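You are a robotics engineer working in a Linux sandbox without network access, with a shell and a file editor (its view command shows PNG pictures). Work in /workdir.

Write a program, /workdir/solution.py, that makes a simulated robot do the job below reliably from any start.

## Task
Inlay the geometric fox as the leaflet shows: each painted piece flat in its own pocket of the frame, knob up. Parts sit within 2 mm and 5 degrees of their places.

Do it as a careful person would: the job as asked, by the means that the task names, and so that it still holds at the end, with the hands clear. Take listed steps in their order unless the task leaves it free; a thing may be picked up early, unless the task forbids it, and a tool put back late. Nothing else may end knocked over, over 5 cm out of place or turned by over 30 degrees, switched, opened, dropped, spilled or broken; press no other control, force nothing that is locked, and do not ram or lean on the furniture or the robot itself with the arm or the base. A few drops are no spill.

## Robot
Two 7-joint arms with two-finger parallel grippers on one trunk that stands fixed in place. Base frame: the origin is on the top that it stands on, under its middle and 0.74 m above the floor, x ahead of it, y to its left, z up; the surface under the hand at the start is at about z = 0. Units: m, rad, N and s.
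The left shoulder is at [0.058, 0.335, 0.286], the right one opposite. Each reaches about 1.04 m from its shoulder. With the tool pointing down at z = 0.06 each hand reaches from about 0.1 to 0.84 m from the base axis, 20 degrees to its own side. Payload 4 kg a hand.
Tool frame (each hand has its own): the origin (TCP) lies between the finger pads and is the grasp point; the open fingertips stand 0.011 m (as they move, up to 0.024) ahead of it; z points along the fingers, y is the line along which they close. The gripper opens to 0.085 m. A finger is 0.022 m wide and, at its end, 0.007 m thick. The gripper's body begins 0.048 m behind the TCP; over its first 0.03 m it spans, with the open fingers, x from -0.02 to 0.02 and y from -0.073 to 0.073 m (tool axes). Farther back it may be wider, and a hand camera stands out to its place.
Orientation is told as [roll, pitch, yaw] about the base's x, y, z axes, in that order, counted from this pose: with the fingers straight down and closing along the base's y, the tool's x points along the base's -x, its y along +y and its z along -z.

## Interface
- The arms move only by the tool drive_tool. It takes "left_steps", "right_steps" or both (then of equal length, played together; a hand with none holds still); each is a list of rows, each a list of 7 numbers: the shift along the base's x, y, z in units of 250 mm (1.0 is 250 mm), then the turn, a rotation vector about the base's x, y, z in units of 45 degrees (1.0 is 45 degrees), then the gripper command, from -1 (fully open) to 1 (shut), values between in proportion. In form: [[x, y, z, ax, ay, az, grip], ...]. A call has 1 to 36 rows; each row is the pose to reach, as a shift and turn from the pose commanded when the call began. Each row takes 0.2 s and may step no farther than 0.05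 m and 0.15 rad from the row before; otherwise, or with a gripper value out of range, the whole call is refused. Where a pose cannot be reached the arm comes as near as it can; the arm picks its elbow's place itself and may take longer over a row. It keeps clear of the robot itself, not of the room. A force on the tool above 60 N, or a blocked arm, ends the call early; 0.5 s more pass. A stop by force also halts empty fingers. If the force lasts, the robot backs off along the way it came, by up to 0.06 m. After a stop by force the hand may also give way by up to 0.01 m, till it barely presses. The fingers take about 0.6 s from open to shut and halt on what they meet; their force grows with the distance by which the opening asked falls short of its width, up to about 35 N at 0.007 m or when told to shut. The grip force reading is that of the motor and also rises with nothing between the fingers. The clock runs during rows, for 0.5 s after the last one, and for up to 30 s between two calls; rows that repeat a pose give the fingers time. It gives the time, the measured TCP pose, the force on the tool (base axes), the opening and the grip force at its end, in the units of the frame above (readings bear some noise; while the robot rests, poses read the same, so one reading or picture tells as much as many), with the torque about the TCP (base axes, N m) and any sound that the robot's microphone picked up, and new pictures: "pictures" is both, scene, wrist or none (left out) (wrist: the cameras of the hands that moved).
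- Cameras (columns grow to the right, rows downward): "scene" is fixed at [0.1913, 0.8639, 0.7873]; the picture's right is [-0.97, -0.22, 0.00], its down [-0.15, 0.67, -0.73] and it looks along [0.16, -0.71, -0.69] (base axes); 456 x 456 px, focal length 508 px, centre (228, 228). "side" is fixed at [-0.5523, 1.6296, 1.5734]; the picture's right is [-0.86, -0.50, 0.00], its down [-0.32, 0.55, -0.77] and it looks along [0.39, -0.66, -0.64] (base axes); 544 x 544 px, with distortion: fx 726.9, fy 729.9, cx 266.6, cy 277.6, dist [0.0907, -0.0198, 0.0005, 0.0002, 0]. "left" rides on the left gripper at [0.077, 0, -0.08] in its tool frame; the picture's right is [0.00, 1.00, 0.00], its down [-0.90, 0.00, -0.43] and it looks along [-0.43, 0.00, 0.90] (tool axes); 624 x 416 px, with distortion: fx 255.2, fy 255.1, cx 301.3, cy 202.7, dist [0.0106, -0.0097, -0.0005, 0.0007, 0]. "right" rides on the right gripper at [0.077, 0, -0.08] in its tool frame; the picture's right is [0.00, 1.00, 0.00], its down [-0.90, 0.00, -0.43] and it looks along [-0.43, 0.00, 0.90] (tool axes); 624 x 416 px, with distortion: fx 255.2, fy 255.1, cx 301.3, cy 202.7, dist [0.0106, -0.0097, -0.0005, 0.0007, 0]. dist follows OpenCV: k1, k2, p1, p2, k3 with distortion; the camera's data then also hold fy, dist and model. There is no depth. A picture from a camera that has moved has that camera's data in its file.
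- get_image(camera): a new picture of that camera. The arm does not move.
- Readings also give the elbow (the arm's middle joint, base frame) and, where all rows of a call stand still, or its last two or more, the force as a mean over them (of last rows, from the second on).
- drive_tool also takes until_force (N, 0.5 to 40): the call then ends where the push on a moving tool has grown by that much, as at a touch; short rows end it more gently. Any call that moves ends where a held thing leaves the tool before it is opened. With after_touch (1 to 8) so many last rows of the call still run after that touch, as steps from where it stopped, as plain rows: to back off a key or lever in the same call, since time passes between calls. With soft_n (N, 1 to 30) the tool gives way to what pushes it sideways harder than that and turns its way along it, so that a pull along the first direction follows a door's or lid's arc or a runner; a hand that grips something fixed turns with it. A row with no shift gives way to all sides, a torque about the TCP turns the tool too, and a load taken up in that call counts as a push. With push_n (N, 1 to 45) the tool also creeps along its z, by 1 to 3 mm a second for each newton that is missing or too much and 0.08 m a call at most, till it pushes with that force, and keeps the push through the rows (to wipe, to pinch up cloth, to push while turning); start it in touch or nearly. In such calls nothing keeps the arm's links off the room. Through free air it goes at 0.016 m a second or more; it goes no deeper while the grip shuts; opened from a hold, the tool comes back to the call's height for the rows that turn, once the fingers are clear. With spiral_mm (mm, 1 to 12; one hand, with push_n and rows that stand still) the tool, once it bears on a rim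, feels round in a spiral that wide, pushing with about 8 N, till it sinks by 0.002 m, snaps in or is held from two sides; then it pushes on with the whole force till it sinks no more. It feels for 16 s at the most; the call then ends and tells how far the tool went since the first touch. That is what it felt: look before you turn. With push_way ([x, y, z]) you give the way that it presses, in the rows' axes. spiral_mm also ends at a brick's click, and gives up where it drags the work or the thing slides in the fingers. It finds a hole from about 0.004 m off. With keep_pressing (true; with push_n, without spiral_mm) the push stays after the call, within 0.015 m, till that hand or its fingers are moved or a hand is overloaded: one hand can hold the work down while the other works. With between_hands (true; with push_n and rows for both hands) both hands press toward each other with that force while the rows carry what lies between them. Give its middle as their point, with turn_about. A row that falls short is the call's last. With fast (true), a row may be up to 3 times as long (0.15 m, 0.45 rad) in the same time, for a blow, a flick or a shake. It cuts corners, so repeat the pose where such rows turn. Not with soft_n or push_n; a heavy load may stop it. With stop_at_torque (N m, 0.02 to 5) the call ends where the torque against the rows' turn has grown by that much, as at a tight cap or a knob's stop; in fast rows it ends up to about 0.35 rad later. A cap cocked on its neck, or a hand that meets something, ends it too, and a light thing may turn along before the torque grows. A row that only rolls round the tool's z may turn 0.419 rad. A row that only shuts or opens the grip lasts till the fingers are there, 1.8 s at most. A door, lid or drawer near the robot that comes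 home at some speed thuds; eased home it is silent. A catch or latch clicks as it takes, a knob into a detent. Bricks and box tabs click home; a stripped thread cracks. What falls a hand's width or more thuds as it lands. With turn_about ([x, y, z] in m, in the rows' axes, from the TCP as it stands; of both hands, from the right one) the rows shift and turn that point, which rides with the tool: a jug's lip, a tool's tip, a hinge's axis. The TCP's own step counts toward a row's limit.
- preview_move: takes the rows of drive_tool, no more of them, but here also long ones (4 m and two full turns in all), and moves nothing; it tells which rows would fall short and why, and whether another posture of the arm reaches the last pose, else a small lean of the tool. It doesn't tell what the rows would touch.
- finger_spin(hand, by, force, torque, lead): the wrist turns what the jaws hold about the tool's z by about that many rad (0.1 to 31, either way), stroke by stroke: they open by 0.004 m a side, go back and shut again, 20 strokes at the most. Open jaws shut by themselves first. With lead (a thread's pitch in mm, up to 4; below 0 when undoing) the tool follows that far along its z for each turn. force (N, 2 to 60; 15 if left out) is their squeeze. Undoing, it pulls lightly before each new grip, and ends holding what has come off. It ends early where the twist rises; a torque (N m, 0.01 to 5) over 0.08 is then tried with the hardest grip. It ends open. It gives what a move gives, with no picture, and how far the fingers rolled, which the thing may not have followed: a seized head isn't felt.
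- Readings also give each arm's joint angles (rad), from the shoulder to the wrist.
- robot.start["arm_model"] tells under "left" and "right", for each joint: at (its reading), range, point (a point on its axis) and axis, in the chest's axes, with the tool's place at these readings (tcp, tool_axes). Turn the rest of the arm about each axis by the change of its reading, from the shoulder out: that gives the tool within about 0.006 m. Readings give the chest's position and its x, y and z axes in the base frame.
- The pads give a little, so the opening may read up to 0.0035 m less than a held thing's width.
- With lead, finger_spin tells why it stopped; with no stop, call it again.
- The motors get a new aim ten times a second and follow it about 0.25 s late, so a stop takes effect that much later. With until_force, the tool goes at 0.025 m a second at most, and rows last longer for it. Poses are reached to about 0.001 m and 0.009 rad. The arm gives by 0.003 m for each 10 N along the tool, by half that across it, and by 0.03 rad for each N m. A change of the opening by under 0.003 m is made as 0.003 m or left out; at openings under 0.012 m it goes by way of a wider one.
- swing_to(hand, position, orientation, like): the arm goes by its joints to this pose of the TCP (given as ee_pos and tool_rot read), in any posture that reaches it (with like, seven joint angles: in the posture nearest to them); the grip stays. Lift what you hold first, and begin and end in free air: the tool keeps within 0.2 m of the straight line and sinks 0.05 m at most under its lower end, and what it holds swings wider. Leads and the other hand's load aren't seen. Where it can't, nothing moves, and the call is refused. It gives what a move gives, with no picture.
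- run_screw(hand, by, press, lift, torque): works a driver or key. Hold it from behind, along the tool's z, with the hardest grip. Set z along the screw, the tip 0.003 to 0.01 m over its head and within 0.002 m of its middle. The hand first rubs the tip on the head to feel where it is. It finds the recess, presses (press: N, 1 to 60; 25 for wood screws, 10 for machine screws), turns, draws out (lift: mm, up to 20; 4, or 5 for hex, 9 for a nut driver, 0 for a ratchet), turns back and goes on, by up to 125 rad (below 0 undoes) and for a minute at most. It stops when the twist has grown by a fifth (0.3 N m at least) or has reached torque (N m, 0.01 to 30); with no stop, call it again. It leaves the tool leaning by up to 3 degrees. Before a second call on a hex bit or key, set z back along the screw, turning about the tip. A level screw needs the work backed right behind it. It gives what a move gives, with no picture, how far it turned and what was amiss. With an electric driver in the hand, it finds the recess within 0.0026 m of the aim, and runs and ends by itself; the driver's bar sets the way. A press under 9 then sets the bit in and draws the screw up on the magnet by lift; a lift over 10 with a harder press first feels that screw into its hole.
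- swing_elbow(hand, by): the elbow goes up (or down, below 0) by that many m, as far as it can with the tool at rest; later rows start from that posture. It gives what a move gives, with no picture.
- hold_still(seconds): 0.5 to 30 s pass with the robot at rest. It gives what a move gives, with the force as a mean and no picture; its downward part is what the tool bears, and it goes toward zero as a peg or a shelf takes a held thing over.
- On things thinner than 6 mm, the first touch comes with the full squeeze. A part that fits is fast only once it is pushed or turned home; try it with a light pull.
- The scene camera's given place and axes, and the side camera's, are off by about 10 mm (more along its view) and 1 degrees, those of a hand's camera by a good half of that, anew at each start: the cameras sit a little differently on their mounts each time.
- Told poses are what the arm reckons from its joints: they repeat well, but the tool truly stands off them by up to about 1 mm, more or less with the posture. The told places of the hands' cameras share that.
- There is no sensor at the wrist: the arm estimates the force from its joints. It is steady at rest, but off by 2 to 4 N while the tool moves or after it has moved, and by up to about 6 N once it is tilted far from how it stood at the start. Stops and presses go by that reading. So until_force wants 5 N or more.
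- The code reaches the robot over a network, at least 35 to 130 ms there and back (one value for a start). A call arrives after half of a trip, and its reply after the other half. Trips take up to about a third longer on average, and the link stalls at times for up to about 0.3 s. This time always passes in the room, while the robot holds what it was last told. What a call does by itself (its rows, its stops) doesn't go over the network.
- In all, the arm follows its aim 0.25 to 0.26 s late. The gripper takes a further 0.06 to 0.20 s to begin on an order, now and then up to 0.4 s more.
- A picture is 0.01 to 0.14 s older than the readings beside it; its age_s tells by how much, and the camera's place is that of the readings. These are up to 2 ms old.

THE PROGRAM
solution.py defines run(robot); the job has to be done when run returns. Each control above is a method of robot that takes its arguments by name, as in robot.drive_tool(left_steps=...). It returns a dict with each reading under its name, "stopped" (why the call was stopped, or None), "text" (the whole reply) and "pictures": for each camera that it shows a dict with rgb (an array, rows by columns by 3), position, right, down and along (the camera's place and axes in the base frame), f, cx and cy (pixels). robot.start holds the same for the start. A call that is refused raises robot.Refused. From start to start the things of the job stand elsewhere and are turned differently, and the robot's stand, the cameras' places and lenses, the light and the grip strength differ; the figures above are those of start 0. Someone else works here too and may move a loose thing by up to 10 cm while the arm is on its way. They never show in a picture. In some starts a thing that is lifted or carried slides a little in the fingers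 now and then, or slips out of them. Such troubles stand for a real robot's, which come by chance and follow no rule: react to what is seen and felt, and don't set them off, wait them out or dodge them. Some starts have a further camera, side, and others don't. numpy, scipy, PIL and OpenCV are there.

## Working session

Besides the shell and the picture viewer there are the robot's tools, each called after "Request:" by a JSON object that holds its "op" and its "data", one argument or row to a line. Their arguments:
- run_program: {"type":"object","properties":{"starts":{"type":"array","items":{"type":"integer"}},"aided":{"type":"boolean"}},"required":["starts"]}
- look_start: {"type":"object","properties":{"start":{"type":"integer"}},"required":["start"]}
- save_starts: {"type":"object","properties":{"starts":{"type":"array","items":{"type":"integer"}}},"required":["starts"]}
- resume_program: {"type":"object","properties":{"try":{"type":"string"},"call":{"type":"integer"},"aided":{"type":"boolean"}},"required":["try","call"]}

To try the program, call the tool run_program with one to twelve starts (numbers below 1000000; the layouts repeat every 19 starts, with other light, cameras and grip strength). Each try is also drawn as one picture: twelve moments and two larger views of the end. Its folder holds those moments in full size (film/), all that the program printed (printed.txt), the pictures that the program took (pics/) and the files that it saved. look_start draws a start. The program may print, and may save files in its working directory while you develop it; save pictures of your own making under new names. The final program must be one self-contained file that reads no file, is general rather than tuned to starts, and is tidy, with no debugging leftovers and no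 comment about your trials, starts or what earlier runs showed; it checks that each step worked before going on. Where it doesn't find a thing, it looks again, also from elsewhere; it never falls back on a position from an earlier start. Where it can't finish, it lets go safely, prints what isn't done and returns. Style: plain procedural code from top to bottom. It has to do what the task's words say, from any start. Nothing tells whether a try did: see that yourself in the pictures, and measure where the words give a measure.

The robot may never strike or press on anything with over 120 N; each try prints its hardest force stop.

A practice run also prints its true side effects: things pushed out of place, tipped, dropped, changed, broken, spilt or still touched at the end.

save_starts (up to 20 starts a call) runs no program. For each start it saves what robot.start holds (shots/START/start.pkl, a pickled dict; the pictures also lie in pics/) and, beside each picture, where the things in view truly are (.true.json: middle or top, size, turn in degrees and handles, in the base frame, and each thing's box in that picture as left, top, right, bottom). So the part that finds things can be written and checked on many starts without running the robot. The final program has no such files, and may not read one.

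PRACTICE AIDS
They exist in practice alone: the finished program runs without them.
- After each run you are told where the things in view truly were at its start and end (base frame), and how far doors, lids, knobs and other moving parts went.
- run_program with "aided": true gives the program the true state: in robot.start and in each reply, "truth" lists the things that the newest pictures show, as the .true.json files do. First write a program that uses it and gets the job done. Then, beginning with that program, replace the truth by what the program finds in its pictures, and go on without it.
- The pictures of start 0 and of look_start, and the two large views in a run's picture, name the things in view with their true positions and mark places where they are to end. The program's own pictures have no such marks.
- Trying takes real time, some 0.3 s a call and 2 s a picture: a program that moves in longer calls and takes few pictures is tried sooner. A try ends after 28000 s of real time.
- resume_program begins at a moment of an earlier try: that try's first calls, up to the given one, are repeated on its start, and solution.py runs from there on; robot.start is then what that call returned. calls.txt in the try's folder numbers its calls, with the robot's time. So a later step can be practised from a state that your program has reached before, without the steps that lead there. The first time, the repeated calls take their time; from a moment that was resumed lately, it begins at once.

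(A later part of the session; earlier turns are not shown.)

```bash
cd /workdir && cat dev/p1_model.py dev/p2_vision.py
```

```text
"""Inlay the geometric fox in the order of its leaflet.

The hand cameras are calibrated on the frame. Each piece is then recognised by its outline and
paint, taken by its knob, measured in the hand, lined up with its pocket in one picture, lowered
by touch and checked. Poses are 4 x 4 matrices in the base frame, in m.
"""
from itertools import islice

import cv2
import numpy as np
from scipy.spatial.transform import Rotation

# The fox as drawn on the frame, in mm: x to its right, y towards its ears. A capital letter is a
# point where ribs meet, the small letter is its mirror image.
MM = 0.001
CORNERS = {"N": (0, 6), "B": (20, 92), "T": (66, 64), "E": (68, 130), "C": (76, 22),
           "K": (44, 15.26), "S": (24, -28), "D": (0, -78), "H": (62, -54), "F": (40, -130),
           "M": (0, -130), "U": (112, -46), "V": (100, -108), "W": (96, 14)}
CORNERS.update({key.lower(): (-x, y) for key, (x, y) in CORNERS.items()})
OUTLINE = "MFVUWHKCTEBbetckhf"
PLATE = np.array([(-90, -146), (126, -146), (126, 146), (-90, 146)]) * MM
MIDDLE = np.array([18, 0, 0]) * MM

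# The pieces in the leaflet's order: corners counter-clockwise, knob, and paint as log(R/G), log(B/G).
PIECES = {
    "left ear": ("tbe", (-49.8, 93.8), (0.41, -0.47)),
    "right ear": ("BTE", (49.8, 93.8), (0.42, -0.51)),
    "left eye": ("Nbt", (-33.0, 61.1), (0.48, -0.72)),
    "right eye": ("NTB", (33.0, 61.1), (0.59, -0.87)),
    "forehead": ("NBb", (0.0, 72.0), (0.31, -1.05)),
    "left cheek": ("Ntc", (-56.5, 34.3), (0.07, -0.15)),
    "right cheek": ("NCT", (56.5, 34.3), (0.07, -0.15)),
    "left shoulder": ("Nkhs", (-31.0, -6.0), (0.90, -0.47)),
    "right shoulder": ("NSHK", (31.0, -6.0), (0.56, -0.50)),
    "chest": ("NsDS", (0.0, -30.0), (0.30, -0.14)),
    "left leg": ("shfMD", (-26.0, -84.0), (0.40, -0.80)),
    "right leg": ("SDMFH", (26.0, -84.0), (0.44, -0.81)),
    "tail tip": ("HUW", (91.3, -32.5), (0.05, -0.09)),
    "tail": ("HFVU", (78.0, -89.0), (0.58, -0.56)),
}
# The eye pieces have one shape: the black eye, and the plain spot that mirrors it, from the knob.
EYE_MARKS = {"left eye": ((2.2, -15.9), (13.1, -9.5)), "right eye": ((-2.2, -15.9), (-13.1, -9.5))}

POCKET_INSET, PIECE_INSET, OUTLINE_WIDTH = 1.55 * MM, 2.15 * MM, 2.2 * MM
POCKET_DEPTH, THICKNESS, SIDE_SEEN = 5 * MM, 8 * MM, 6.8 * MM
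KNOB_RADIUS, KNOB_HEIGHT = 5.7 * MM, 15.8 * MM
BOARD_TOP, FRAME_TOP = 8 * MM, 27 * MM
LEVELS = np.array([0, BOARD_TOP, FRAME_TOP - POCKET_DEPTH, FRAME_TOP, FRAME_TOP - POCKET_DEPTH + THICKNESS])
BOARD_HALF = np.array([0.395, 0.16])

DOUBTFUL, SURE = 0.5, 0.7

HANDS = ("left", "right")
FULL_OPENING = 0.085
TOOL_DOWN = np.diag([-1.0, 1.0, -1.0])
CAMERA_IN_TOOL = np.array([[0, -0.9026, -0.4305, 0.077], [1, 0, 0, 0],
                           [0, -0.4305, 0.9026, -0.08], [0, 0, 0, 1]])
UP = np.array([0.0, 0.0, 1.0])
inv = np.linalg.inv
norm = np.linalg.norm


# ---------------------------------------------------------------- geometry

def turn(vector):
    return cv2.Rodrigues(np.asarray(vector, float))[0]


def pose(position=(0, 0, 0), axes=np.eye(3)):
    result = np.eye(4)
    result[:3, :3], result[:3, 3] = axes, position
    return result


def apply(frame, points):
    return points @ frame[:3, :3].T + frame[:3, 3]


def nudge(frame, change):
    """Shift a pose by change[:3] and turn it about its own origin by change[3:6]."""
    return pose(frame[:3, 3] + change[:3], turn(change[3:6]) @ frame[:3, :3])


def gap(start, end):
    """The change that nudges one pose into another."""
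    spin = Rotation.from_matrix(end[:3, :3] @ start[:3, :3].T).as_rotvec()
    return np.r_[end[:3, 3] - start[:3, 3], spin]


def raised(frame, height):
    return pose(UP * height) @ frame


def yaw_of(frame):
    return np.arctan2(frame[1, 0], frame[0, 0])


def tilt_of(frame):
    return np.arccos(min(1.0, abs(frame[2, 2])))


def levelled(piece, height):
    return pose([piece[0, 3], piece[1, 3], height], turn(UP * yaw_of(piece)))


def at_height(points, height):
    return np.concatenate([points, np.full(points.shape[:-1] + (1,), height)], -1)


def polygon(letters, inset):
    """The fox's polygon with these corners, with every side moved inwards."""
    points = np.array([CORNERS[letter] for letter in letters]) * MM
    sides = np.roll(points, -1, 0) - points
    inward = sides[:, ::-1] * [-1, 1] / norm(sides, axis=1)[:, None]
    before = np.roll(inward, 1, 0)
    return points + inset * (inward + before) / (1 + (inward * before).sum(1))[:, None]


def along_sides(corners, margin, spacing):
    """Points along a polygon's sides, clear of its corners, and the sides' directions there."""
    points, directions = [], []
    for start, end in zip(corners, np.roll(corners, -1, 0)):
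        length = norm(end - start)
        count = max(2, int((length - 2 * margin) / spacing) + 1)
        for distance in np.linspace(margin, length - margin, count):
            points.append(start + (end - start) * distance / length)
            directions.append((end - start) / length)
    return at_height(np.array(points), 0), at_height(np.array(directions), 0)


def shape_of(name, inset=0.0):
    """A piece's top face in its own frame, whose origin is the foot of the knob."""
    return polygon(PIECES[name][0], PIECE_INSET + inset) - np.array(PIECES[name][1]) * MM


def seat_of(name):
    """A piece's pose in the frame's coordinates when it lies in its pocket."""
    return pose(np.r_[np.array(PIECES[name][1]) * MM, THICKNESS - POCKET_DEPTH])


def beside_frame(frame, points):
    """How far points lie outside the frame's plate, seen from above; below 0 inside."""
    return (abs(apply(inv(frame), points) - MIDDLE)[..., :2] - PLATE[2] + MIDDLE[:2]).max(-1)


def fingertip_reach(opening):
    return 0.0245 - 0.0135 * (opening / FULL_OPENING) ** 2.2


def robust_fit(residuals, start, expected, spread, scale):
    """A Gauss-Newton step on residuals in pixels that shuns outliers and respects a prior."""
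    now = residuals(start)
    slopes = np.stack([residuals(start + step) - now for step in np.eye(len(start)) * 1e-5], 1) * 1e5
    step = np.zeros(len(start))
    for _ in range(6):
        weighted = slopes.T / (1 + ((now + slopes @ step) / scale) ** 2)
        step = -np.linalg.solve(weighted @ slopes + np.diag(spread ** -2.0),
                                weighted @ now + (start - expected) / spread ** 2)
    return start + step


ROUND = np.array([(np.cos(a), np.sin(a)) for a in np.arange(12) * np.pi / 6])
TILTS = at_height(np.r_[0.25 * ROUND[::2], 0.5 * ROUND], 0)
KNOB_RIM = at_height(ROUND * KNOB_RADIUS, KNOB_HEIGHT)
KNOB_BODY = np.r_[KNOB_RIM, KNOB_RIM * [1, 1, 0]]
PIECE_EDGES = {name: along_sides(shape_of(name), 5 * MM, 3.5 * MM) for name in PIECES}
POCKET_EDGES = {name: along_sides(polygon(PIECES[name][0], POCKET_INSET), 7 * MM, 5 * MM)
                for name in PIECES}
RIM_EDGES = [along_sides(polygon(OUTLINE, -OUTLINE_WIDTH)[::-1], 7 * MM, 4 * MM),
             along_sides(PLATE, 10 * MM, 12 * MM)]


def body_of(name):
    return np.r_[at_height(shape_of(name), 0), at_height(shape_of(name), -THICKNESS)]


# ---------------------------------------------------------------- pictures

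def project(view, points):
    local = (points - view["pose"][:3, 3]) @ view["pose"][:3, :3]
    depth = np.maximum(local[..., 2], 0.005)
    x, y = np.clip(local[..., 0] / depth, -2, 2), np.clip(local[..., 1] / depth, -2, 2)
    k1, k2, p1, p2 = view["dist"][:4]
    r2 = x * x + y * y
    radial = 1 + k1 * r2 + k2 * r2 * r2
    bent = np.stack([x * radial + 2 * p1 * x * y + p2 * (r2 + 2 * x * x),
                     y * radial + 2 * p2 * x * y + p1 * (r2 + 2 * y * y)], -1)
    return bent * view["focal"] + view["centre"]


def sample(image, pixels):
    grid = pixels.reshape(len(pixels), -1, 2).astype(np.float32)
    values = cv2.remap(image, grid, None, cv2.INTER_LINEAR)
    return values.reshape(pixels.shape[:-1] + image.shape[2:])


def blot(view, mask, points, margin):
    """Clear the part of a mask that a convex body covers."""
    hull = cv2.convexHull(np.round(project(view, points)).astype(np.int32))
    cv2.fillConvexPoly(mask, hull, 0)
    cv2.polylines(mask, [hull], True, 0, 2 * margin)


def gripper_parts(opening):
    """Convex bodies in the tool frame that cover the gripper as its camera sees it."""
    half, tip = opening / 2, fingertip_reach(opening)
    profiles = [(0.0110, [(half, tip), (half + 0.007, tip), (half + 0.007, tip - 0.045), (half, tip - 0.045)]),
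                (0.0075, [(half, tip - 0.002), (half + 0.012, tip - 0.004), (half + 0.017, tip - 0.035),
                          (half, tip - 0.045)]),
                (0.0140, [(half + 0.002, tip - 0.04), (half + 0.02, tip - 0.04), (half + 0.036, tip - 0.042),
                          (0.075, -0.065), (0.01, -0.065)]),
                (0.0200, [(half, tip - 0.052), (half + 0.014, tip - 0.052), (0.025, -0.065),
                          (0.005, -0.065)]),
                (0.0240, [(0.0, -0.047), (0.03, -0.047), (0.04, -0.075), (0.0, -0.075)])]
    return [np.array([(x, side * y, z) for y, z in profile for x in (-width, width)])
            for width, profile in profiles for side in (-1, 1)]


def make_view(picture, opening, camera):
    """A hand camera's picture, white-balanced, with its pose and the part free of the gripper."""
    told = pose(picture["position"], Rotation.from_matrix(
        np.array([picture["right"], picture["down"], picture["along"]]).T).as_matrix())
    image = cv2.GaussianBlur(picture["rgb"].astype(np.float32), (0, 0), 0.6)
    view = {"image": image / np.float32(camera["white"]), "told": told,
            "pose": told @ camera["mount"], "tool": told @ inv(CAMERA_IN_TOOL),
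            "focal": np.array([picture["f"], picture.get("fy", picture["f"])]),
            "centre": np.array([picture["cx"], picture["cy"]]) - 0.5,
            "dist": picture.get("dist", np.zeros(5)), "setting": "loose",
            "free": np.zeros(image.shape[:2], np.float32)}
    view["free"][6:-6, 6:-6] = 1
    for part in gripper_parts(opening):
        blot(view, view["free"], apply(view["tool"], part), 3 if camera["calibrated"] else 22)
    return view


def from_above(view, plane, half_size, cell):
    """The picture redrawn on a plane: its colours, where they are valid, and the cells' places."""
    steps = np.arange(-round(half_size / cell), round(half_size / cell) + 1) * cell
    places = apply(plane, at_height(np.stack(np.meshgrid(steps, steps), -1), 0))
    pixels = project(view, places)
    return sample(view["image"], pixels), sample(view["free"], pixels) > 0.99, places


def edge_axes(view, frame, points, directions):
    """Where edge points fall in a picture, with unit vectors along the edge and to its left."""
    pixels = project(view, apply(frame, points))
    along = project(view, apply(frame, points + directions * MM)) - pixels
    along /= np.maximum(norm(along, axis=1), 1e-9)[:, None]
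    return pixels, along, along[:, ::-1] * [1, -1]


def slopes_across(view, pixels, along, across, reach):
    """The colour slope across edges, every quarter pixel within reach."""
    shifts = np.arange(-reach - 0.5, reach + 0.51, 0.25)
    grid = (pixels[:, None, None] + shifts[None, :, None, None] * across[:, None, None]
            + np.arange(-2, 3)[None, None, :, None] * along[:, None, None])
    profile = sample(view["image"], grid).mean(2)
    return profile[:, 4:] - profile[:, :-4]


def vivid(colours):
    """Colours with hue weighted above brightness, so that shadows count for less."""
    grey = colours.mean(-1, keepdims=True)
    return 0.45 * grey + 2.3 * (colours - grey)


def peaks(strength):
    """Each row's peak: its offset from the middle in pixels, and its height (0 at a row's end)."""
    shifts = (np.arange(strength.shape[1]) - strength.shape[1] // 2) * 0.25
    best, height = strength.argmax(1), strength.max(1)
    crest = np.clip(strength - 0.7 * height[:, None], 0, None) * (abs(shifts - shifts[best, None]) < 1.4)
    inside = (best > 0) & (best < len(shifts) - 1)
    return crest @ shifts / np.maximum(crest.sum(1), 1e-9), height * inside


def misfit(view, frame, edges):
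    """The distance in pixels from each model point to the edge found for it."""
    return ((project(view, apply(frame, edges["points"])) - edges["pixels"]) * edges["across"]).sum(1)


def support(view, frame, edges, bias=0.0):
    """The share of the model's visible edges that the picture bears out."""
    close = np.exp(-((misfit(view, frame, edges) + bias) / 1.2) ** 2)
    return (close * np.minimum(1, edges["strength"] / 0.04)).sum() / max(edges["visible"], 15)


# ---------------------------------------------------------------- seeing the frame

def frame_edges(view, frame, empty, reach):
    """Find the dark-to-light edges of the frame's plate, of its outline and of its empty pockets."""
    eye = apply(inv(frame), view["pose"][:3, 3])
    parts = list(RIM_EDGES)
    for name in empty:
        points, directions = POCKET_EDGES[name]
        wall_seen = np.cross(directions, eye - points)[:, 2] > 0
        parts.append((points - UP * POCKET_DEPTH * wall_seen[:, None], directions))
    points, directions = (np.concatenate(part) for part in zip(*parts))
    pixels, along, across = edge_axes(view, frame, points, directions)
    shift, strength = peaks(slopes_across(view, pixels, along, across, reach) @ [0.4, 0.45, 0.15])
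    visible = sample(view["free"], pixels) > 0.99
    keep = visible & (strength > 0.03)
    return {"points": points[keep], "pixels": (pixels + across * shift[:, None])[keep],
            "across": across[keep], "strength": strength[keep], "visible": visible.sum()}


def fit_frame(view, frame, empty, reaches=(6, 4, 2.5, 2), slack=1.0):
    """Refine the frame's pose in one picture; gives the pose and its support."""
    level = pose([frame[0, 3], frame[1, 3], FRAME_TOP], turn(UP * yaw_of(frame)))
    spread = np.array([0.02, 0.02, 0.001 * slack, 0.003 * slack, 0.003 * slack, 0.1])
    change = gap(level, frame)
    for reach in reaches:
        edges = frame_edges(view, nudge(level, change), empty, reach)
        if len(edges["points"]) < 25:
            return frame, 0.0
        change = robust_fit(lambda x: misfit(view, nudge(level, x), edges), change, 0, spread, reach / 4)
    return nudge(level, change), support(view, nudge(level, change), edges)


def search_frame(view, empty):
    """Look for the pattern of black ribs anywhere in a picture; gives the pose and its support."""
    cell, half = 3 * MM, 56
    below = pose([view["pose"][0, 3], view["pose"][1, 3], FRAME_TOP])
    colours, valid, places = from_above(view, below, 0.54, cell)
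    grey = np.log(colours.mean(2) + 0.05)
    lines = np.clip(cv2.morphologyEx(grey, cv2.MORPH_BLACKHAT, np.ones((5, 5), np.uint8)), 0, 0.8)
    lines = cv2.GaussianBlur(lines * cv2.erode(np.uint8(valid), np.ones((5, 5), np.uint8)), (0, 0), 1)
    found = []
    for yaw in np.radians(np.arange(0, 360, 3)):
        pattern = np.zeros((2 * half + 1, 2 * half + 1), np.float32)
        for letters, _, _ in PIECES.values():
            cells = polygon(letters, 0) @ turn(UP * yaw)[:2, :2].T / cell + half
            cv2.polylines(pattern, [np.round(cells * 16).astype(np.int32)], True, 1, 1, cv2.LINE_8, 4)
        pattern = cv2.GaussianBlur(pattern, (0, 0), 0.8) - cv2.GaussianBlur(pattern, (0, 0), 4)
        _, score, _, (column, row) = cv2.minMaxLoc(cv2.matchTemplate(lines, pattern, cv2.TM_CCORR))
        found.append((score, pose(places[row + half, column + half], turn(UP * yaw))))
    found.sort(key=lambda item: -item[0])
    fits = [fit_frame(view, frame, empty, (7, 6, 4, 3, 2.5, 2), 10) for _, frame in found[:3]]
    return max(fits, key=lambda fit: fit[1])


def fit_mount(views, frames, empty):
    """Find how the camera truly sits on the hand from views of the frame, each already fitted."""
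    edges = [frame_edges(view, frame, empty, 2) for view, frame in zip(views, frames)]
    level = pose([frames[-1][0, 3], frames[-1][1, 3], FRAME_TOP], turn(UP * yaw_of(frames[-1])))

    def residuals(x):
        return np.concatenate([misfit(dict(view, pose=view["told"] @ nudge(np.eye(4), x[:6])),
                                      nudge(level, x[6:]), found) for view, found in zip(views, edges)])

    spread = np.array([0.01] * 3 + [0.02] * 3 + [0.05, 0.05, 0.00005, 0.0003, 0.0003, 0.1])
    change = np.zeros(12)
    for scale in (20, 5, 1, 0.5):
        change = robust_fit(residuals, change, 0, spread, scale)
    return nudge(np.eye(4), change[:6]), nudge(level, change[6:]), np.median(abs(residuals(change)))


def plate_white(view, frame):
    """The colour of the frame's white margin in a picture."""
    pixels = project(view, apply(frame, along_sides(PLATE * 0.95, 0, 10 * MM)[0]))
    return np.median(sample(view["image"], pixels)[sample(view["free"], pixels) > 0.99], 0)


# ---------------------------------------------------------------- seeing a piece

def piece_edges(view, name, piece, reach):
    """Find a piece's edges: its top face, the foot of the sides in sight, and the knob's rim."""
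    free = view["free"].copy()
    blot(view, free, apply(piece, KNOB_BODY), 2)
    points, directions = PIECE_EDGES[name]
    feet = points - UP * (THICKNESS - POCKET_DEPTH if view["setting"] == "seated" else SIDE_SEEN)
    pixels, along, across = edge_axes(view, piece, points, directions)
    side = np.maximum(0, ((pixels - project(view, apply(piece, feet))) * across).sum(1))
    foot_pixels = pixels - across * side[:, None]
    top, foot = (slopes_across(view, line, along, across, reach) for line in (pixels, foot_pixels))
    if view["setting"] == "seated":
        shift, strength = peaks((top + foot) @ [0.4, 0.2, 0.1])
    elif view["setting"] == "held":
        shift, strength = peaks(norm(foot, axis=2))
    else:
        top, foot = norm(vivid(top), axis=2), norm(vivid(foot), axis=2)
        shift, strength = peaks(np.where((side > 3.5)[:, None] & (reach <= 2), top, (top + foot) / 2))
    visible = (sample(free, pixels) > 0.99) & (sample(free, foot_pixels) > 0.99)
    keep = visible & (strength > 0.012)

    rim_pixels, rim_along, rim_across = edge_axes(view, piece, KNOB_RIM, np.cross(UP, KNOB_RIM) / KNOB_RADIUS)
    rim = slopes_across(view, rim_pixels, rim_along / 2, rim_across, min(reach, 4))
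    rim_shift, rim_strength = peaks(norm(vivid(rim), axis=2))
    rim_visible = sample(view["free"], rim_pixels) > 0.99
    rim_keep = rim_visible & (rim_strength > 0.012)
    return {"points": np.r_[points[keep], KNOB_RIM[rim_keep]],
            "pixels": np.r_[(pixels + across * shift[:, None])[keep],
                            (rim_pixels + rim_across * rim_shift[:, None])[rim_keep]],
            "across": np.r_[across[keep], rim_across[rim_keep]],
            "strength": np.r_[strength[keep], rim_strength[rim_keep]],
            "visible": visible.sum() + rim_visible.sum()}


def fit_piece(views, name, piece, expected, spread, reaches):
    """Refine a piece's pose in these views; gives the pose and its support in each of them.

    The seventh unknown takes up blur that makes the whole outline look wider or narrower.
    """
    change, spread = np.r_[gap(expected, piece), 0], np.r_[spread, 0.3]
    for reach in reaches:
        edges = [piece_edges(view, name, nudge(expected, change), reach) for view in views]
        if sum(len(found["points"]) for found in edges) < 10:
            return piece, [0.0] * len(views)
        change = robust_fit(lambda x: np.concatenate([misfit(view, nudge(expected, x), found) + x[6]
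                                                      for view, found in zip(views, edges)]),
                            change, 0, spread, reach / 3.5)
    piece = nudge(expected, change)
    bias = np.clip(change[6], -0.4, 0.4)
    return piece, [support(view, piece, found, bias) for view, found in zip(views, edges)]


def paint_penalty(view, name, piece):
    """How badly the colours on a piece's face disagree with its paint; 0 where they agree."""
    free = view["free"].copy()
    blot(view, free, apply(piece, KNOB_BODY), 1)
    pixels = project(view, apply(piece, along_sides(shape_of(name, 3 * MM), 2 * MM, 3 * MM)[0]))
    colours = sample(view["image"], pixels)[sample(free, pixels) > 0.99] + 0.005
    if len(colours) < 6:
        return 1.0
    paint = np.array(PIECES[name][2])
    off = norm(np.log(colours[:, ::2] / colours[:, 1:2]) - paint, axis=1) / (0.12 + 0.25 * norm(paint))
    penalty = 0.3 * np.clip(off - 1, 0, 1.5).mean()
    if name in EYE_MARKS:
        pixels = project(view, apply(piece, at_height(np.array(EYE_MARKS[name]) * MM, 0)))
        mark, plain = sample(view["image"], pixels)[:, 0] / np.median(colours[:, 0])
        penalty += 0.3 * np.clip(mark - plain + 0.3, 0, 1)
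    return penalty


def outline_penalty(view, name, piece):
    """A penalty for the part of an outline that is out of sight, or alike in colour on both sides."""
    points, directions = PIECE_EDGES[name]
    inward = np.cross(UP, directions) * 3 * MM
    inner, outer = (project(view, apply(piece, points + shift)) for shift in (inward, -2 * inward))
    seen = sample(view["free"], inner) > 0.99
    alike = norm(np.log((sample(view["image"], inner) + 0.02) / (sample(view["image"], outer) + 0.02)), axis=1) < 0.15
    return max(0, 0.85 - seen.mean()) + 0.5 * (seen & alike).mean()


def match_outlines(view, plane, names, span):
    """The best places and turns of these outlines on a plane, with the knob near its origin."""
    cell = 1.5 * MM
    reach = round(span / cell)
    colours, valid, places = from_above(view, plane, 0.066 + span, cell)
    slope = (cv2.Sobel(vivid(colours), -1, 1, 0) + 1j * cv2.Sobel(vivid(colours), -1, 0, 1)) / 8
    field = (slope ** 2).sum(2)
    field = field / (abs(field) + 0.035 ** 2) * valid
    field = cv2.GaussianBlur(field.real, (0, 0), 0.9) + 1j * cv2.GaussianBlur(field.imag, (0, 0), 0.9)
    windows = np.lib.stride_tricks.sliding_window_view(field, (2 * reach + 1, 2 * reach + 1))
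    first = len(field) // 2 - reach
    yaws = np.radians(np.arange(0, 360, 5))
    turns = np.exp(1j * yaws)[:, None]
    found = []
    for name in names:
        points, directions = (part[::2, :2] @ [1, 1j] for part in PIECE_EDGES[name])
        cells = np.round(points * turns / cell) + first * (1 + 1j)
        scores = np.einsum("ypij,yp->yij", windows[cells.imag.astype(int), cells.real.astype(int)],
                           np.complex64(-np.conj(directions * turns) ** 2)).real / len(points)
        for _ in range(3):
            index, row, column = np.unravel_index(scores.argmax(), scores.shape)
            piece = pose(places[first + row, first + column], plane[:3, :3] @ turn(UP * yaws[index]))
            found.append((scores.max() - 0.7 * paint_penalty(view, name, piece), name, piece))
            scores[np.arange(index - 5, index + 6) % len(yaws)] = -1
    return [item[1:] for item in sorted(found, key=lambda item: -item[0])]


def reaches_for(view, piece):
    """How far, in pixels, the rounds of a fit look for edges."""
    scale = view["focal"][0] * MM / norm(view["pose"][:3, 3] - piece[:3, 3])
    return [max(2, round(scale * mm)) for mm in (4.5, 3.5, 2.5, 1.5, 1)]


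def rate(views, name, start, flat):
    """Fit a guess at a loose piece, lying flat or leaning, and score it."""
    spread = [0.01, 0.01, 0.0001, 0.002, 0.002, 0.2] if flat else [0.01, 0.01, 0.004, 0.2, 0.2, 0.2]
    piece, shares = fit_piece(views, name, start, levelled(start, start[2, 3]), spread,
                              reaches_for(views[-1], start))
    hovering = abs(apply(piece, body_of(name))[:, 2].min() - LEVELS).min()
    score = (np.mean(shares) - paint_penalty(views[0], name, piece) - outline_penalty(views[0], name, piece)
             - (0 if flat else 0.06 + 25 * max(0, hovering - 1.5 * MM)))
    return {"name": name, "pose": piece, "score": score, "flat": flat}


def best_of(guesses):
    return max(guesses, key=lambda guess: guess["score"])


def judge(views, name, piece, tilts=()):
    """Try a guess as it is, and on each level near it lying flat and with these tilts; gives the best."""
    eye, guesses = views[0]["pose"][:3, 3], [rate(views, name, piece, False)]
    for level in LEVELS[abs(LEVELS + THICKNESS - piece[2, 3] + 3 * MM) < 0.013]:
        for tilt in [np.zeros(3), *tilts]:
            axes = turn(tilt) @ turn(UP * yaw_of(piece))
            height = level - (body_of(name) @ axes.T)[:, 2].min()
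            place = eye + (piece[:3, 3] - eye) * (height - eye[2]) / (piece[2, 3] - eye[2])
            guesses.append(rate(views, name, pose(place, axes), not tilt.any()))
    return best_of(guesses)


def recognise(view, point, names, span=0.018, count=5):
    """The guesses, best first, at which piece has its knob near this point and how it lies."""
    guesses = [judge([view], name, piece) for name, piece in match_outlines(view, pose(point), names, span)[:count]]
    return sorted(guesses, key=lambda guess: -guess["score"])


def detect_pieces(view, allowed, names):
    """Recognise the pieces behind the warm-coloured patches that lie where allowed(places) holds."""
    cell = 1.5 * MM
    eye = view["pose"][:3, 3]
    below = pose([eye[0], eye[1], BOARD_TOP + THICKNESS - 3 * MM])
    colours, valid, places = from_above(view, below, 1.1 * eye[2], cell)
    valid &= norm(places - below[:3, 3], axis=2) < 1.1 * eye[2]
    colours = cv2.GaussianBlur(colours, (0, 0), 0.8) + 0.02
    warm = np.uint8(valid & allowed(places) & (np.log(colours[..., 0] / colours[..., 2]) > 0.27))
    _, labels, sizes, _ = cv2.connectedComponentsWithStats(warm)
    warm[sizes[labels, cv2.CC_STAT_AREA] * cell ** 2 > 0.012] = 0
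    warm = cv2.morphologyEx(warm, cv2.MORPH_CLOSE, np.ones((5, 5), np.uint8))
    pixels = project(view, places)
    found = []
    for _ in range(30):
        _, depth, _, (column, row) = cv2.minMaxLoc(cv2.distanceTransform(warm, cv2.DIST_L2, 5))
        if depth * cell < 4 * MM:
            break
        guess = recognise(view, places[row, column], names)[0]
        cv2.circle(warm, (column, row), round(depth) + 6, 0, -1)
        if guess["score"] > 0.4:
            found.append(guess)
            rest = np.ones_like(view["free"])
            blot(view, rest, apply(guess["pose"], np.r_[body_of(guess["name"]), KNOB_RIM]), 3)
            warm[sample(rest, pixels) < 0.5] = 0
    return found


def changed_patches(view, before):
    """The patches on and round the frame, largest first, that look different than in an earlier view."""
    cell = 1 * MM
    (now, valid, places), (then, was_valid, _) = (
        from_above(each, each["frame"] @ pose(MIDDLE), 0.19, cell) for each in (view, before))
    valid &= was_valid & (beside_frame(view["frame"], places) < 0.035)
    now, then = (np.log(cv2.GaussianBlur(colours, (0, 0), 1) + 0.08) for colours in (now, then))
    now -= np.median((now - then)[valid], 0)
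    near = np.ones((3, 3), np.uint8)
    change = (now - np.clip(now, cv2.erode(then, near), cv2.dilate(then, near)))
    changed = np.uint8(valid & (norm(vivid(change), axis=2) > 0.1))
    changed = cv2.morphologyEx(cv2.morphologyEx(changed, cv2.MORPH_OPEN, near), cv2.MORPH_CLOSE, np.ones((9, 9), np.uint8))
    count, labels, sizes, _ = cv2.connectedComponentsWithStats(changed)
    largest = sorted(range(1, count), key=lambda label: -sizes[label, cv2.CC_STAT_AREA])
    return [places[labels == label] for label in largest if sizes[label, cv2.CC_STAT_AREA] * cell ** 2 > 3e-4]


def fit_held(view, name, expected):
    """Fit a held piece, which may have slid down and turned on its knob; gives pose and support."""
    view = dict(view, setting="held")
    spread = [0.0005, 0.0005, 0.003, 0.015, 0.015, 0.2]
    fits = []
    for drop in (0, 3 * MM, 6 * MM):
        for spin in np.arange(-3, 4) * 0.08:
            start = nudge(expected, np.r_[-UP * drop, UP * spin])
            piece, (share,) = fit_piece([view], name, start, expected, spread, (4, 2.5, 2))
            fits.append((share - 0.03 * norm(gap(expected, piece) / spread), piece, share))
    return max(fits, key=lambda fit: fit[0])[1:]
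```

```bash
cd /workdir && cat dev/p3_arms.py dev/p4_motion.py
```

```text
# ---------------------------------------------------------------- the arms and the room they need

# Balls (x, y, z, radius) in the tool frame that cover the hand, its camera and the wrist.
HAND_BALLS = np.array([(0.085, 0, -0.092, 0.025), (0.065, 0.03, -0.16, 0.03), (0.065, -0.03, -0.16, 0.03),
                       (-0.05, 0, -0.09, 0.025), (0, 0.035, -0.05, 0.022), (0, -0.035, -0.05, 0.022),
                       (0, 0, -0.1, 0.045), (0, 0, -0.17, 0.047), (0, 0, -0.24, 0.047), (0, 0, -0.31, 0.052)])
KNOB_TOPS = FRAME_TOP + THICKNESS - POCKET_DEPTH + KNOB_HEIGHT
CARRY_HEIGHT = KNOB_TOPS + THICKNESS + 12 * MM
ARM_RADIUS, MAST_RADIUS = 0.047, 0.055
LEAFLET_FOOT, LEAFLET_TOP = 0.18, 0.27
PICK_OPENING, RELEASE_OPENING = 0.034, 0.019
SWING_HEIGHT, APPROACH, HOVER = 0.115, 0.095, 0.01
TUCKED = np.array([0.2, 0, 1.75, 0, 1.19])
SIGHT_LINE = np.array([-0.26, 0, 0.966])


def arm_of(start, hand):
    model = start["arm_model"][hand]
    chest = pose(start["chest position"], np.array(start["chest axes"]).T)
    axes = np.array(model["axis"]) @ chest[:3, :3].T
    tool = pose(model["tcp"], Rotation.from_matrix(np.array(model["tool_axes"]).T).as_matrix())
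    return {"at": np.array(model["at"]), "range": np.array(model["range"]), "tool": chest @ tool,
            "axes": axes / norm(axes, axis=1)[:, None], "points": apply(chest, np.array(model["point"]))}


def forward(arm, joints):
    """The tool's pose at these joint angles, and each joint's axis and place."""
    moved, axes, points = np.eye(4), [], []
    for axis, point, angle in zip(arm["axes"], arm["points"], joints - arm["at"]):
        axes.append(moved[:3, :3] @ axis)
        points.append(apply(moved, point))
        spin = turn(axis * angle)
        moved = moved @ pose(point - spin @ point, spin)
    return moved @ arm["tool"], np.array(axes), np.array(points)


def solve(arm, tool, joints, free=np.ones(7)):
    """The joint angles nearest to these that put the tool at this pose, or None."""
    for _ in range(25):
        now, axes, points = forward(arm, joints)
        error = gap(now, tool) * [1, 1, 1, 0.3, 0.3, 0.3]
        if norm(error) < 0.5 * MM:
            return joints
        slopes = np.c_[np.cross(axes, now[:3, 3] - points), 0.3 * axes].T * free
        step = slopes.T @ np.linalg.solve(slopes @ slopes.T + 1e-4 * np.eye(6), error)
        joints = joints + step * min(1, 0.5 / abs(step).max())
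    return None


def slack_of(arm, joints):
    """How far the arm is from its nearest joint limit or from being stretched, in rad."""
    if joints is None:
        return -1.0
    return min((joints - arm["range"][:, 0]).min(), (arm["range"][:, 1] - joints).min(), joints[3] - 0.25)


def posture(arm, tool, swivel=0.0):
    """The joint angles, elbow up and swung aside by swivel, that put the tool at this pose, or None."""
    wrist = tool[:3, 3] - 0.31 * tool[:3, 2] - arm["points"][1]
    if not 0.23 < norm(wrist) < 0.735:
        return None
    joints = np.array([np.arctan2(wrist[1], wrist[0]) * arm["axes"][0, 2], 0.5, swivel, 1.8, 0, 0.9, 0])
    now, axes, _ = forward(arm, joints)
    joints[6] = np.arctan2(np.cross(now[:3, 0], tool[:3, 0]) @ axes[6], now[:3, 0] @ tool[:3, 0])
    joints = solve(arm, tool, joints, np.arange(7) != 2)
    return None if joints is None else (joints + np.pi) % (2 * np.pi) - np.pi


def leaning(yaw, lean):
    """The axes of a tool that leans about its closing line, with its camera on the upper side."""
    return turn(UP * yaw) @ turn([0, lean, 0]) @ TOOL_DOWN


def room_at(job, points):
    """How far points are from the robot's posts, the leaflet and what lies beyond the board's ends."""
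    x, y, z = np.moveaxis(points, -1, 0)
    middle = job["board"][:3, 3]
    room = [np.maximum(0.81 * (middle[0] + LEAFLET_FOOT - x) + 0.59 * z, z - LEAFLET_TOP),
            np.maximum(BOARD_HALF[0] + 0.24 - abs(y - middle[1]), z - 0.14),
            np.hypot(x, y) - MAST_RADIUS]
    for arm in job["arms"].values():
        room.append(np.hypot(x - arm["points"][0, 0], y - arm["points"][0, 1]) - ARM_RADIUS)
    return np.min(room, 0)


def clearance(job, tool):
    """The least distance from the hand, fingertips aside, to anything that may stand in its way."""
    centres = apply(tool, HAND_BALLS[:, :3])
    return (np.minimum(room_at(job, centres), centres[:, 2] - KNOB_TOPS + 0.01) - HAND_BALLS[:, 3]).min()


def finger_room(tool, obstacles, opening):
    """The least distance from the fingers at this pose to any of these points."""
    x, y, z = apply(inv(tool), obstacles).T
    return np.max([abs(x) - 0.011, abs(y) - opening / 2 - 0.011, z - fingertip_reach(0)], 0).min()


def grip_of(yaw, lean):
    """The tool's pose in a piece's frame when it holds the knob, with the fingertips just clear."""
    axes, aside = leaning(yaw, lean), 0.007 * np.sin(lean)
    height = 3 * MM + (0.011 - aside) * abs(np.sin(lean))
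    return pose(UP * height - axes @ [-aside, 0, fingertip_reach(2 * KNOB_RADIUS)], axes)


def carry_path(arm, grip, start, end):
    """Level poses at carrying height that take a held piece from one posture of the arm to another."""
    count = 3 + int(abs(end - start).max() / 0.3)
    shares = np.linspace(0, 1, count)[:, None] ** [0.8, 0.6, 1, 0.6, 1, 0.6, 1.3]
    return [levelled(forward(arm, start + share * (end - start))[0] @ inv(grip), CARRY_HEIGHT)
            for share in shares]


def path_is_free(job, hand, name, grip, joints, pieces):
    """Whether the arm, starting at these joint angles, can take a held piece through these poses."""
    arm, corners = job["arms"][hand], body_of(name)
    least = min(0.008, room_at(job, apply(pieces[0], corners)).min() - 2 * MM)
    for piece in pieces:
        joints = solve(arm, piece @ grip, joints)
        if (slack_of(arm, joints) < 0.06 or clearance(job, piece @ grip) < 0.008
                or room_at(job, apply(piece, corners)).min() < least):
            return False
    return True


def obstacles_near(job, piece):
    """Points on the frame and on the other pieces, which the fingers have to miss."""
    frame = job["frame"]
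    others = [(other["name"], other["pose"]) for other in job["loose"]
              if norm(other["pose"][:3, 3] - piece[:3, 3]) > 0.015]
    others += [(name, frame @ seat_of(name)) for name in job["placed"]]
    return np.concatenate([apply(frame, along_sides(PLATE, 0, 8 * MM)[0])]
                          + [apply(place, np.r_[PIECE_EDGES[name][0], KNOB_RIM]) for name, place in others])


def ways_to_move(job, name, piece, goal):
    """Plans, best first, to take a piece by its knob and carry it to the goal."""
    obstacles = obstacles_near(job, piece)
    options = []
    for lean in (0, 0.2, -0.2, 0.4, 0.55, 0.7, 0.85):
        for yaw in np.radians(np.arange(0, 360, 12)):
            grip = grip_of(yaw, lean)
            room = min(clearance(job, piece @ grip), clearance(job, goal @ grip))
            if room < 0.008:
                continue
            x, y, _ = apply(inv(grip), PIECE_EDGES[name][0]).T
            cost = (2 * abs(lean) + 30 * max(0, 0.03 - room) + np.mean((x < 0) & (abs(y) < 0.028))
                    + 300 * max(0, 0.002 - finger_room(piece @ grip, obstacles, PICK_OPENING))
                    + 100 * max(0, 0.005 - finger_room(raised(piece, 3 * MM) @ grip, obstacles, PICK_OPENING)))
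            options += [(cost + 0.3 * (hand != job["busy"]) + abs(swivel), hand, grip, swivel)
                        for hand in HANDS for swivel in (0, 0.4, -0.4)]
    options.sort(key=lambda option: option[0])
    plans = []
    for index, (cost, hand, grip, swivel) in enumerate(options):
        arm = job["arms"][hand]
        start = posture(arm, piece @ grip, swivel)
        end = posture(arm, goal @ grip) if slack_of(arm, start) > 0.08 else None
        if slack_of(arm, end) > 0.08:
            cost += 3 * max(0, 0.45 - min(slack_of(arm, start), slack_of(arm, end)))
            plans.append((cost + 0.05 * abs(end - start).max(), hand, grip, start, end))
            plans.sort(key=lambda plan: plan[0])
        while plans and (index + 1 == len(options) or plans[0][0] <= options[index + 1][0]):
            _, hand, grip, start, end = plans.pop(0)
            path = carry_path(job["arms"][hand], grip, start, end)
            if path_is_free(job, hand, name, grip, start, [piece] + path + [goal]):
                yield {"name": name, "hand": hand, "grip": grip, "joints": start, "path": path}


# ---------------------------------------------------------------- moving and looking

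def tool_of(job, hand):
    spin = Rotation.from_euler("xyz", job["now"][hand + "_tool_rot"]).as_matrix()
    return pose(job["now"][hand + "_ee_pos"], spin @ TOOL_DOWN)


def joints_of(job, hand):
    return np.array(job["now"][hand + "_joint angles"])


def rows_for(job, hand, poses):
    """Rows of drive_tool that take the tool from where it is through these poses."""
    start, spin, rows = tool_of(job, hand), np.zeros(3), []
    for tool in poses:
        change = gap(start, tool)
        other_way = change[3:] * (1 - 2 * np.pi / max(norm(change[3:]), 1e-9))
        spin = min(change[3:], other_way, key=lambda vector, last=spin: norm(vector - last))
        rows.append([*change[:3] / 0.25, *spin / (np.pi / 4), 1 - 2 * job["openings"][hand] / FULL_OPENING])
    return np.array(rows).tolist()


def can_reach(job, hand, poses):
    text = job["robot"].preview_move(**{hand + "_steps": rows_for(job, hand, poses)})["text"]
    log("preview", text[:300]) if "fall short" in text else 0  #D
    return "fall short" not in text


def drive(job, hand, waypoints, stride=0.035, **options):
    """Move the tool in straight lines through these poses; tells whether it got there unstopped."""
    poses = [tool_of(job, hand)]
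    for waypoint in waypoints:
        start, change = poses[-1], gap(poses[-1], waypoint)
        count = 1 + int(max(norm(change[:3]) / stride, norm(change[3:]) / 0.11))
        poses += [nudge(start, change * (step + 1) / count) for step in range(count)]
    poses = poses[1:] + poses[-1:]
    for first in range(0, len(poses), 26):
        part = poses[first:first + 26]
        job["now"] = job["robot"].drive_tool(**{hand + "_steps": rows_for(job, hand, part)}, **options)
        left_over = gap(tool_of(job, hand), part[-1])
        if job["now"]["stopped"] or norm(left_over[:3]) > 4 * MM or norm(left_over[3:]) > 0.04:
            log("drive ended", job["now"]["stopped"], left_over * 1000, job["now"][hand + "_force"])  #D
            return False
    return True


def set_opening(job, hand, opening):
    """Open or shut the fingers where they are; gives the width between them."""
    job["openings"][hand] = opening
    job["now"] = job["robot"].drive_tool(**{hand + "_steps": rows_for(job, hand, [tool_of(job, hand)] * 2)})
    return job["now"][hand + "_width"]


def rise(job, hand, height):
    tool = tool_of(job, hand)
    if tool[2, 3] < height - 5 * MM:
        drive(job, hand, [raised(tool, height - tool[2, 3])])


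def swing(job, hand, tool, joints):
    """Swing the empty hand to a pose, by way of a drawn-in posture where the direct way is tight."""
    rise(job, hand, SWING_HEIGHT)
    arm, start = job["arms"][hand], joints_of(job, hand)
    drawn_in = [np.r_[end[0], TUCKED, end[6]] for end in (start, joints)]
    least = min(0.03, clearance(job, tool), clearance(job, tool_of(job, hand))) - 5 * MM
    for stops in ([], drawn_in[:1], drawn_in[1:], drawn_in):
        way = [forward(arm, between)[0] for one, other in zip([start] + stops, stops + [joints])
               for between in np.linspace(one, other, 14)]
        if all(clearance(job, step) > least and step[2, 3] > SWING_HEIGHT - 0.02 for step in way):
            break
    else:
        log("swing: no free way")  #D
        return False
    for target, like in [(forward(arm, stop)[0], stop) for stop in stops] + [(tool, joints)]:
        orientation = Rotation.from_matrix(target[:3, :3] @ TOOL_DOWN).as_euler("xyz")
        try:
            job["now"] = job["robot"].swing_to(hand=hand, position=target[:3, 3].tolist(),
                                               orientation=orientation.tolist(), like=like.tolist())
        except job["robot"].Refused as refusal:
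            log("swing refused", hand, target[:3, 3], refusal)  #D
            return False
        if job["now"]["stopped"] or norm(gap(tool_of(job, hand), target)[:3]) > 0.01:
            log("swing stopped", job["now"]["stopped"])  #D
            return False
    return True


def park(job, hand):
    """Swing a hand out to its own side, clear of the work and of the other arm."""
    arm = job["arms"][hand]
    heading = np.sign(arm["points"][0, 1]) * arm["axes"][0, 2] * 1.5
    joints = np.r_[heading, TUCKED, np.clip(joints_of(job, hand)[6], -2, 2)]
    for height in (SWING_HEIGHT, 0.3):
        rise(job, hand, height)
        if swing(job, hand, forward(arm, joints)[0], joints):
            return True
    log("!! park failed")  #D
    return False


def travel(job, hand, tool, joints):
    """Bring a hand to a pose, with the other one parked."""
    if hand != job["busy"] and not park(job, job["busy"]):
        return False
    job["busy"] = hand
    return swing(job, hand, tool, joints)


def photograph(job, hand):
    reply = job["robot"].get_image(camera=hand)
    keep(job, hand, reply)  #D
    return make_view(reply["pictures"][hand], job["now"][hand + "_width"], job["cameras"][hand])


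def look_at(job, point, distance, hands=HANDS, heading=None):
    """Take a picture of a point from above, if need be from this heading; gives None if it can't."""
    options = []
    for hand in hands:
        arm = job["arms"][hand]
        for lean in (0.2, 0.0, 0.45, 0.7):
            for yaw in np.radians(np.arange(0, 360, 20)):
                axes = leaning(yaw, lean)
                tool = pose(point - axes @ (SIGHT_LINE * distance + CAMERA_IN_TOOL[:3, 3]), axes)
                if tool[2, 3] < SWING_HEIGHT or clearance(job, tool) < 0.025:
                    continue
                joints = posture(arm, tool)
                if slack_of(arm, joints) > 0.12:
                    turning = (0.1 * abs(joints - joints_of(job, hand)).max() if heading is None
                               else 3 * (1 - np.cos(yaw - heading)))
                    options.append((abs(lean - 0.2) + 0.4 * (hand != job["busy"]) + turning, hand, tool, joints))
    for _, hand, tool, joints in sorted(options, key=lambda option: option[0])[:12:3]:
        if travel(job, hand, tool, joints):
            return photograph(job, hand)
    return None
```

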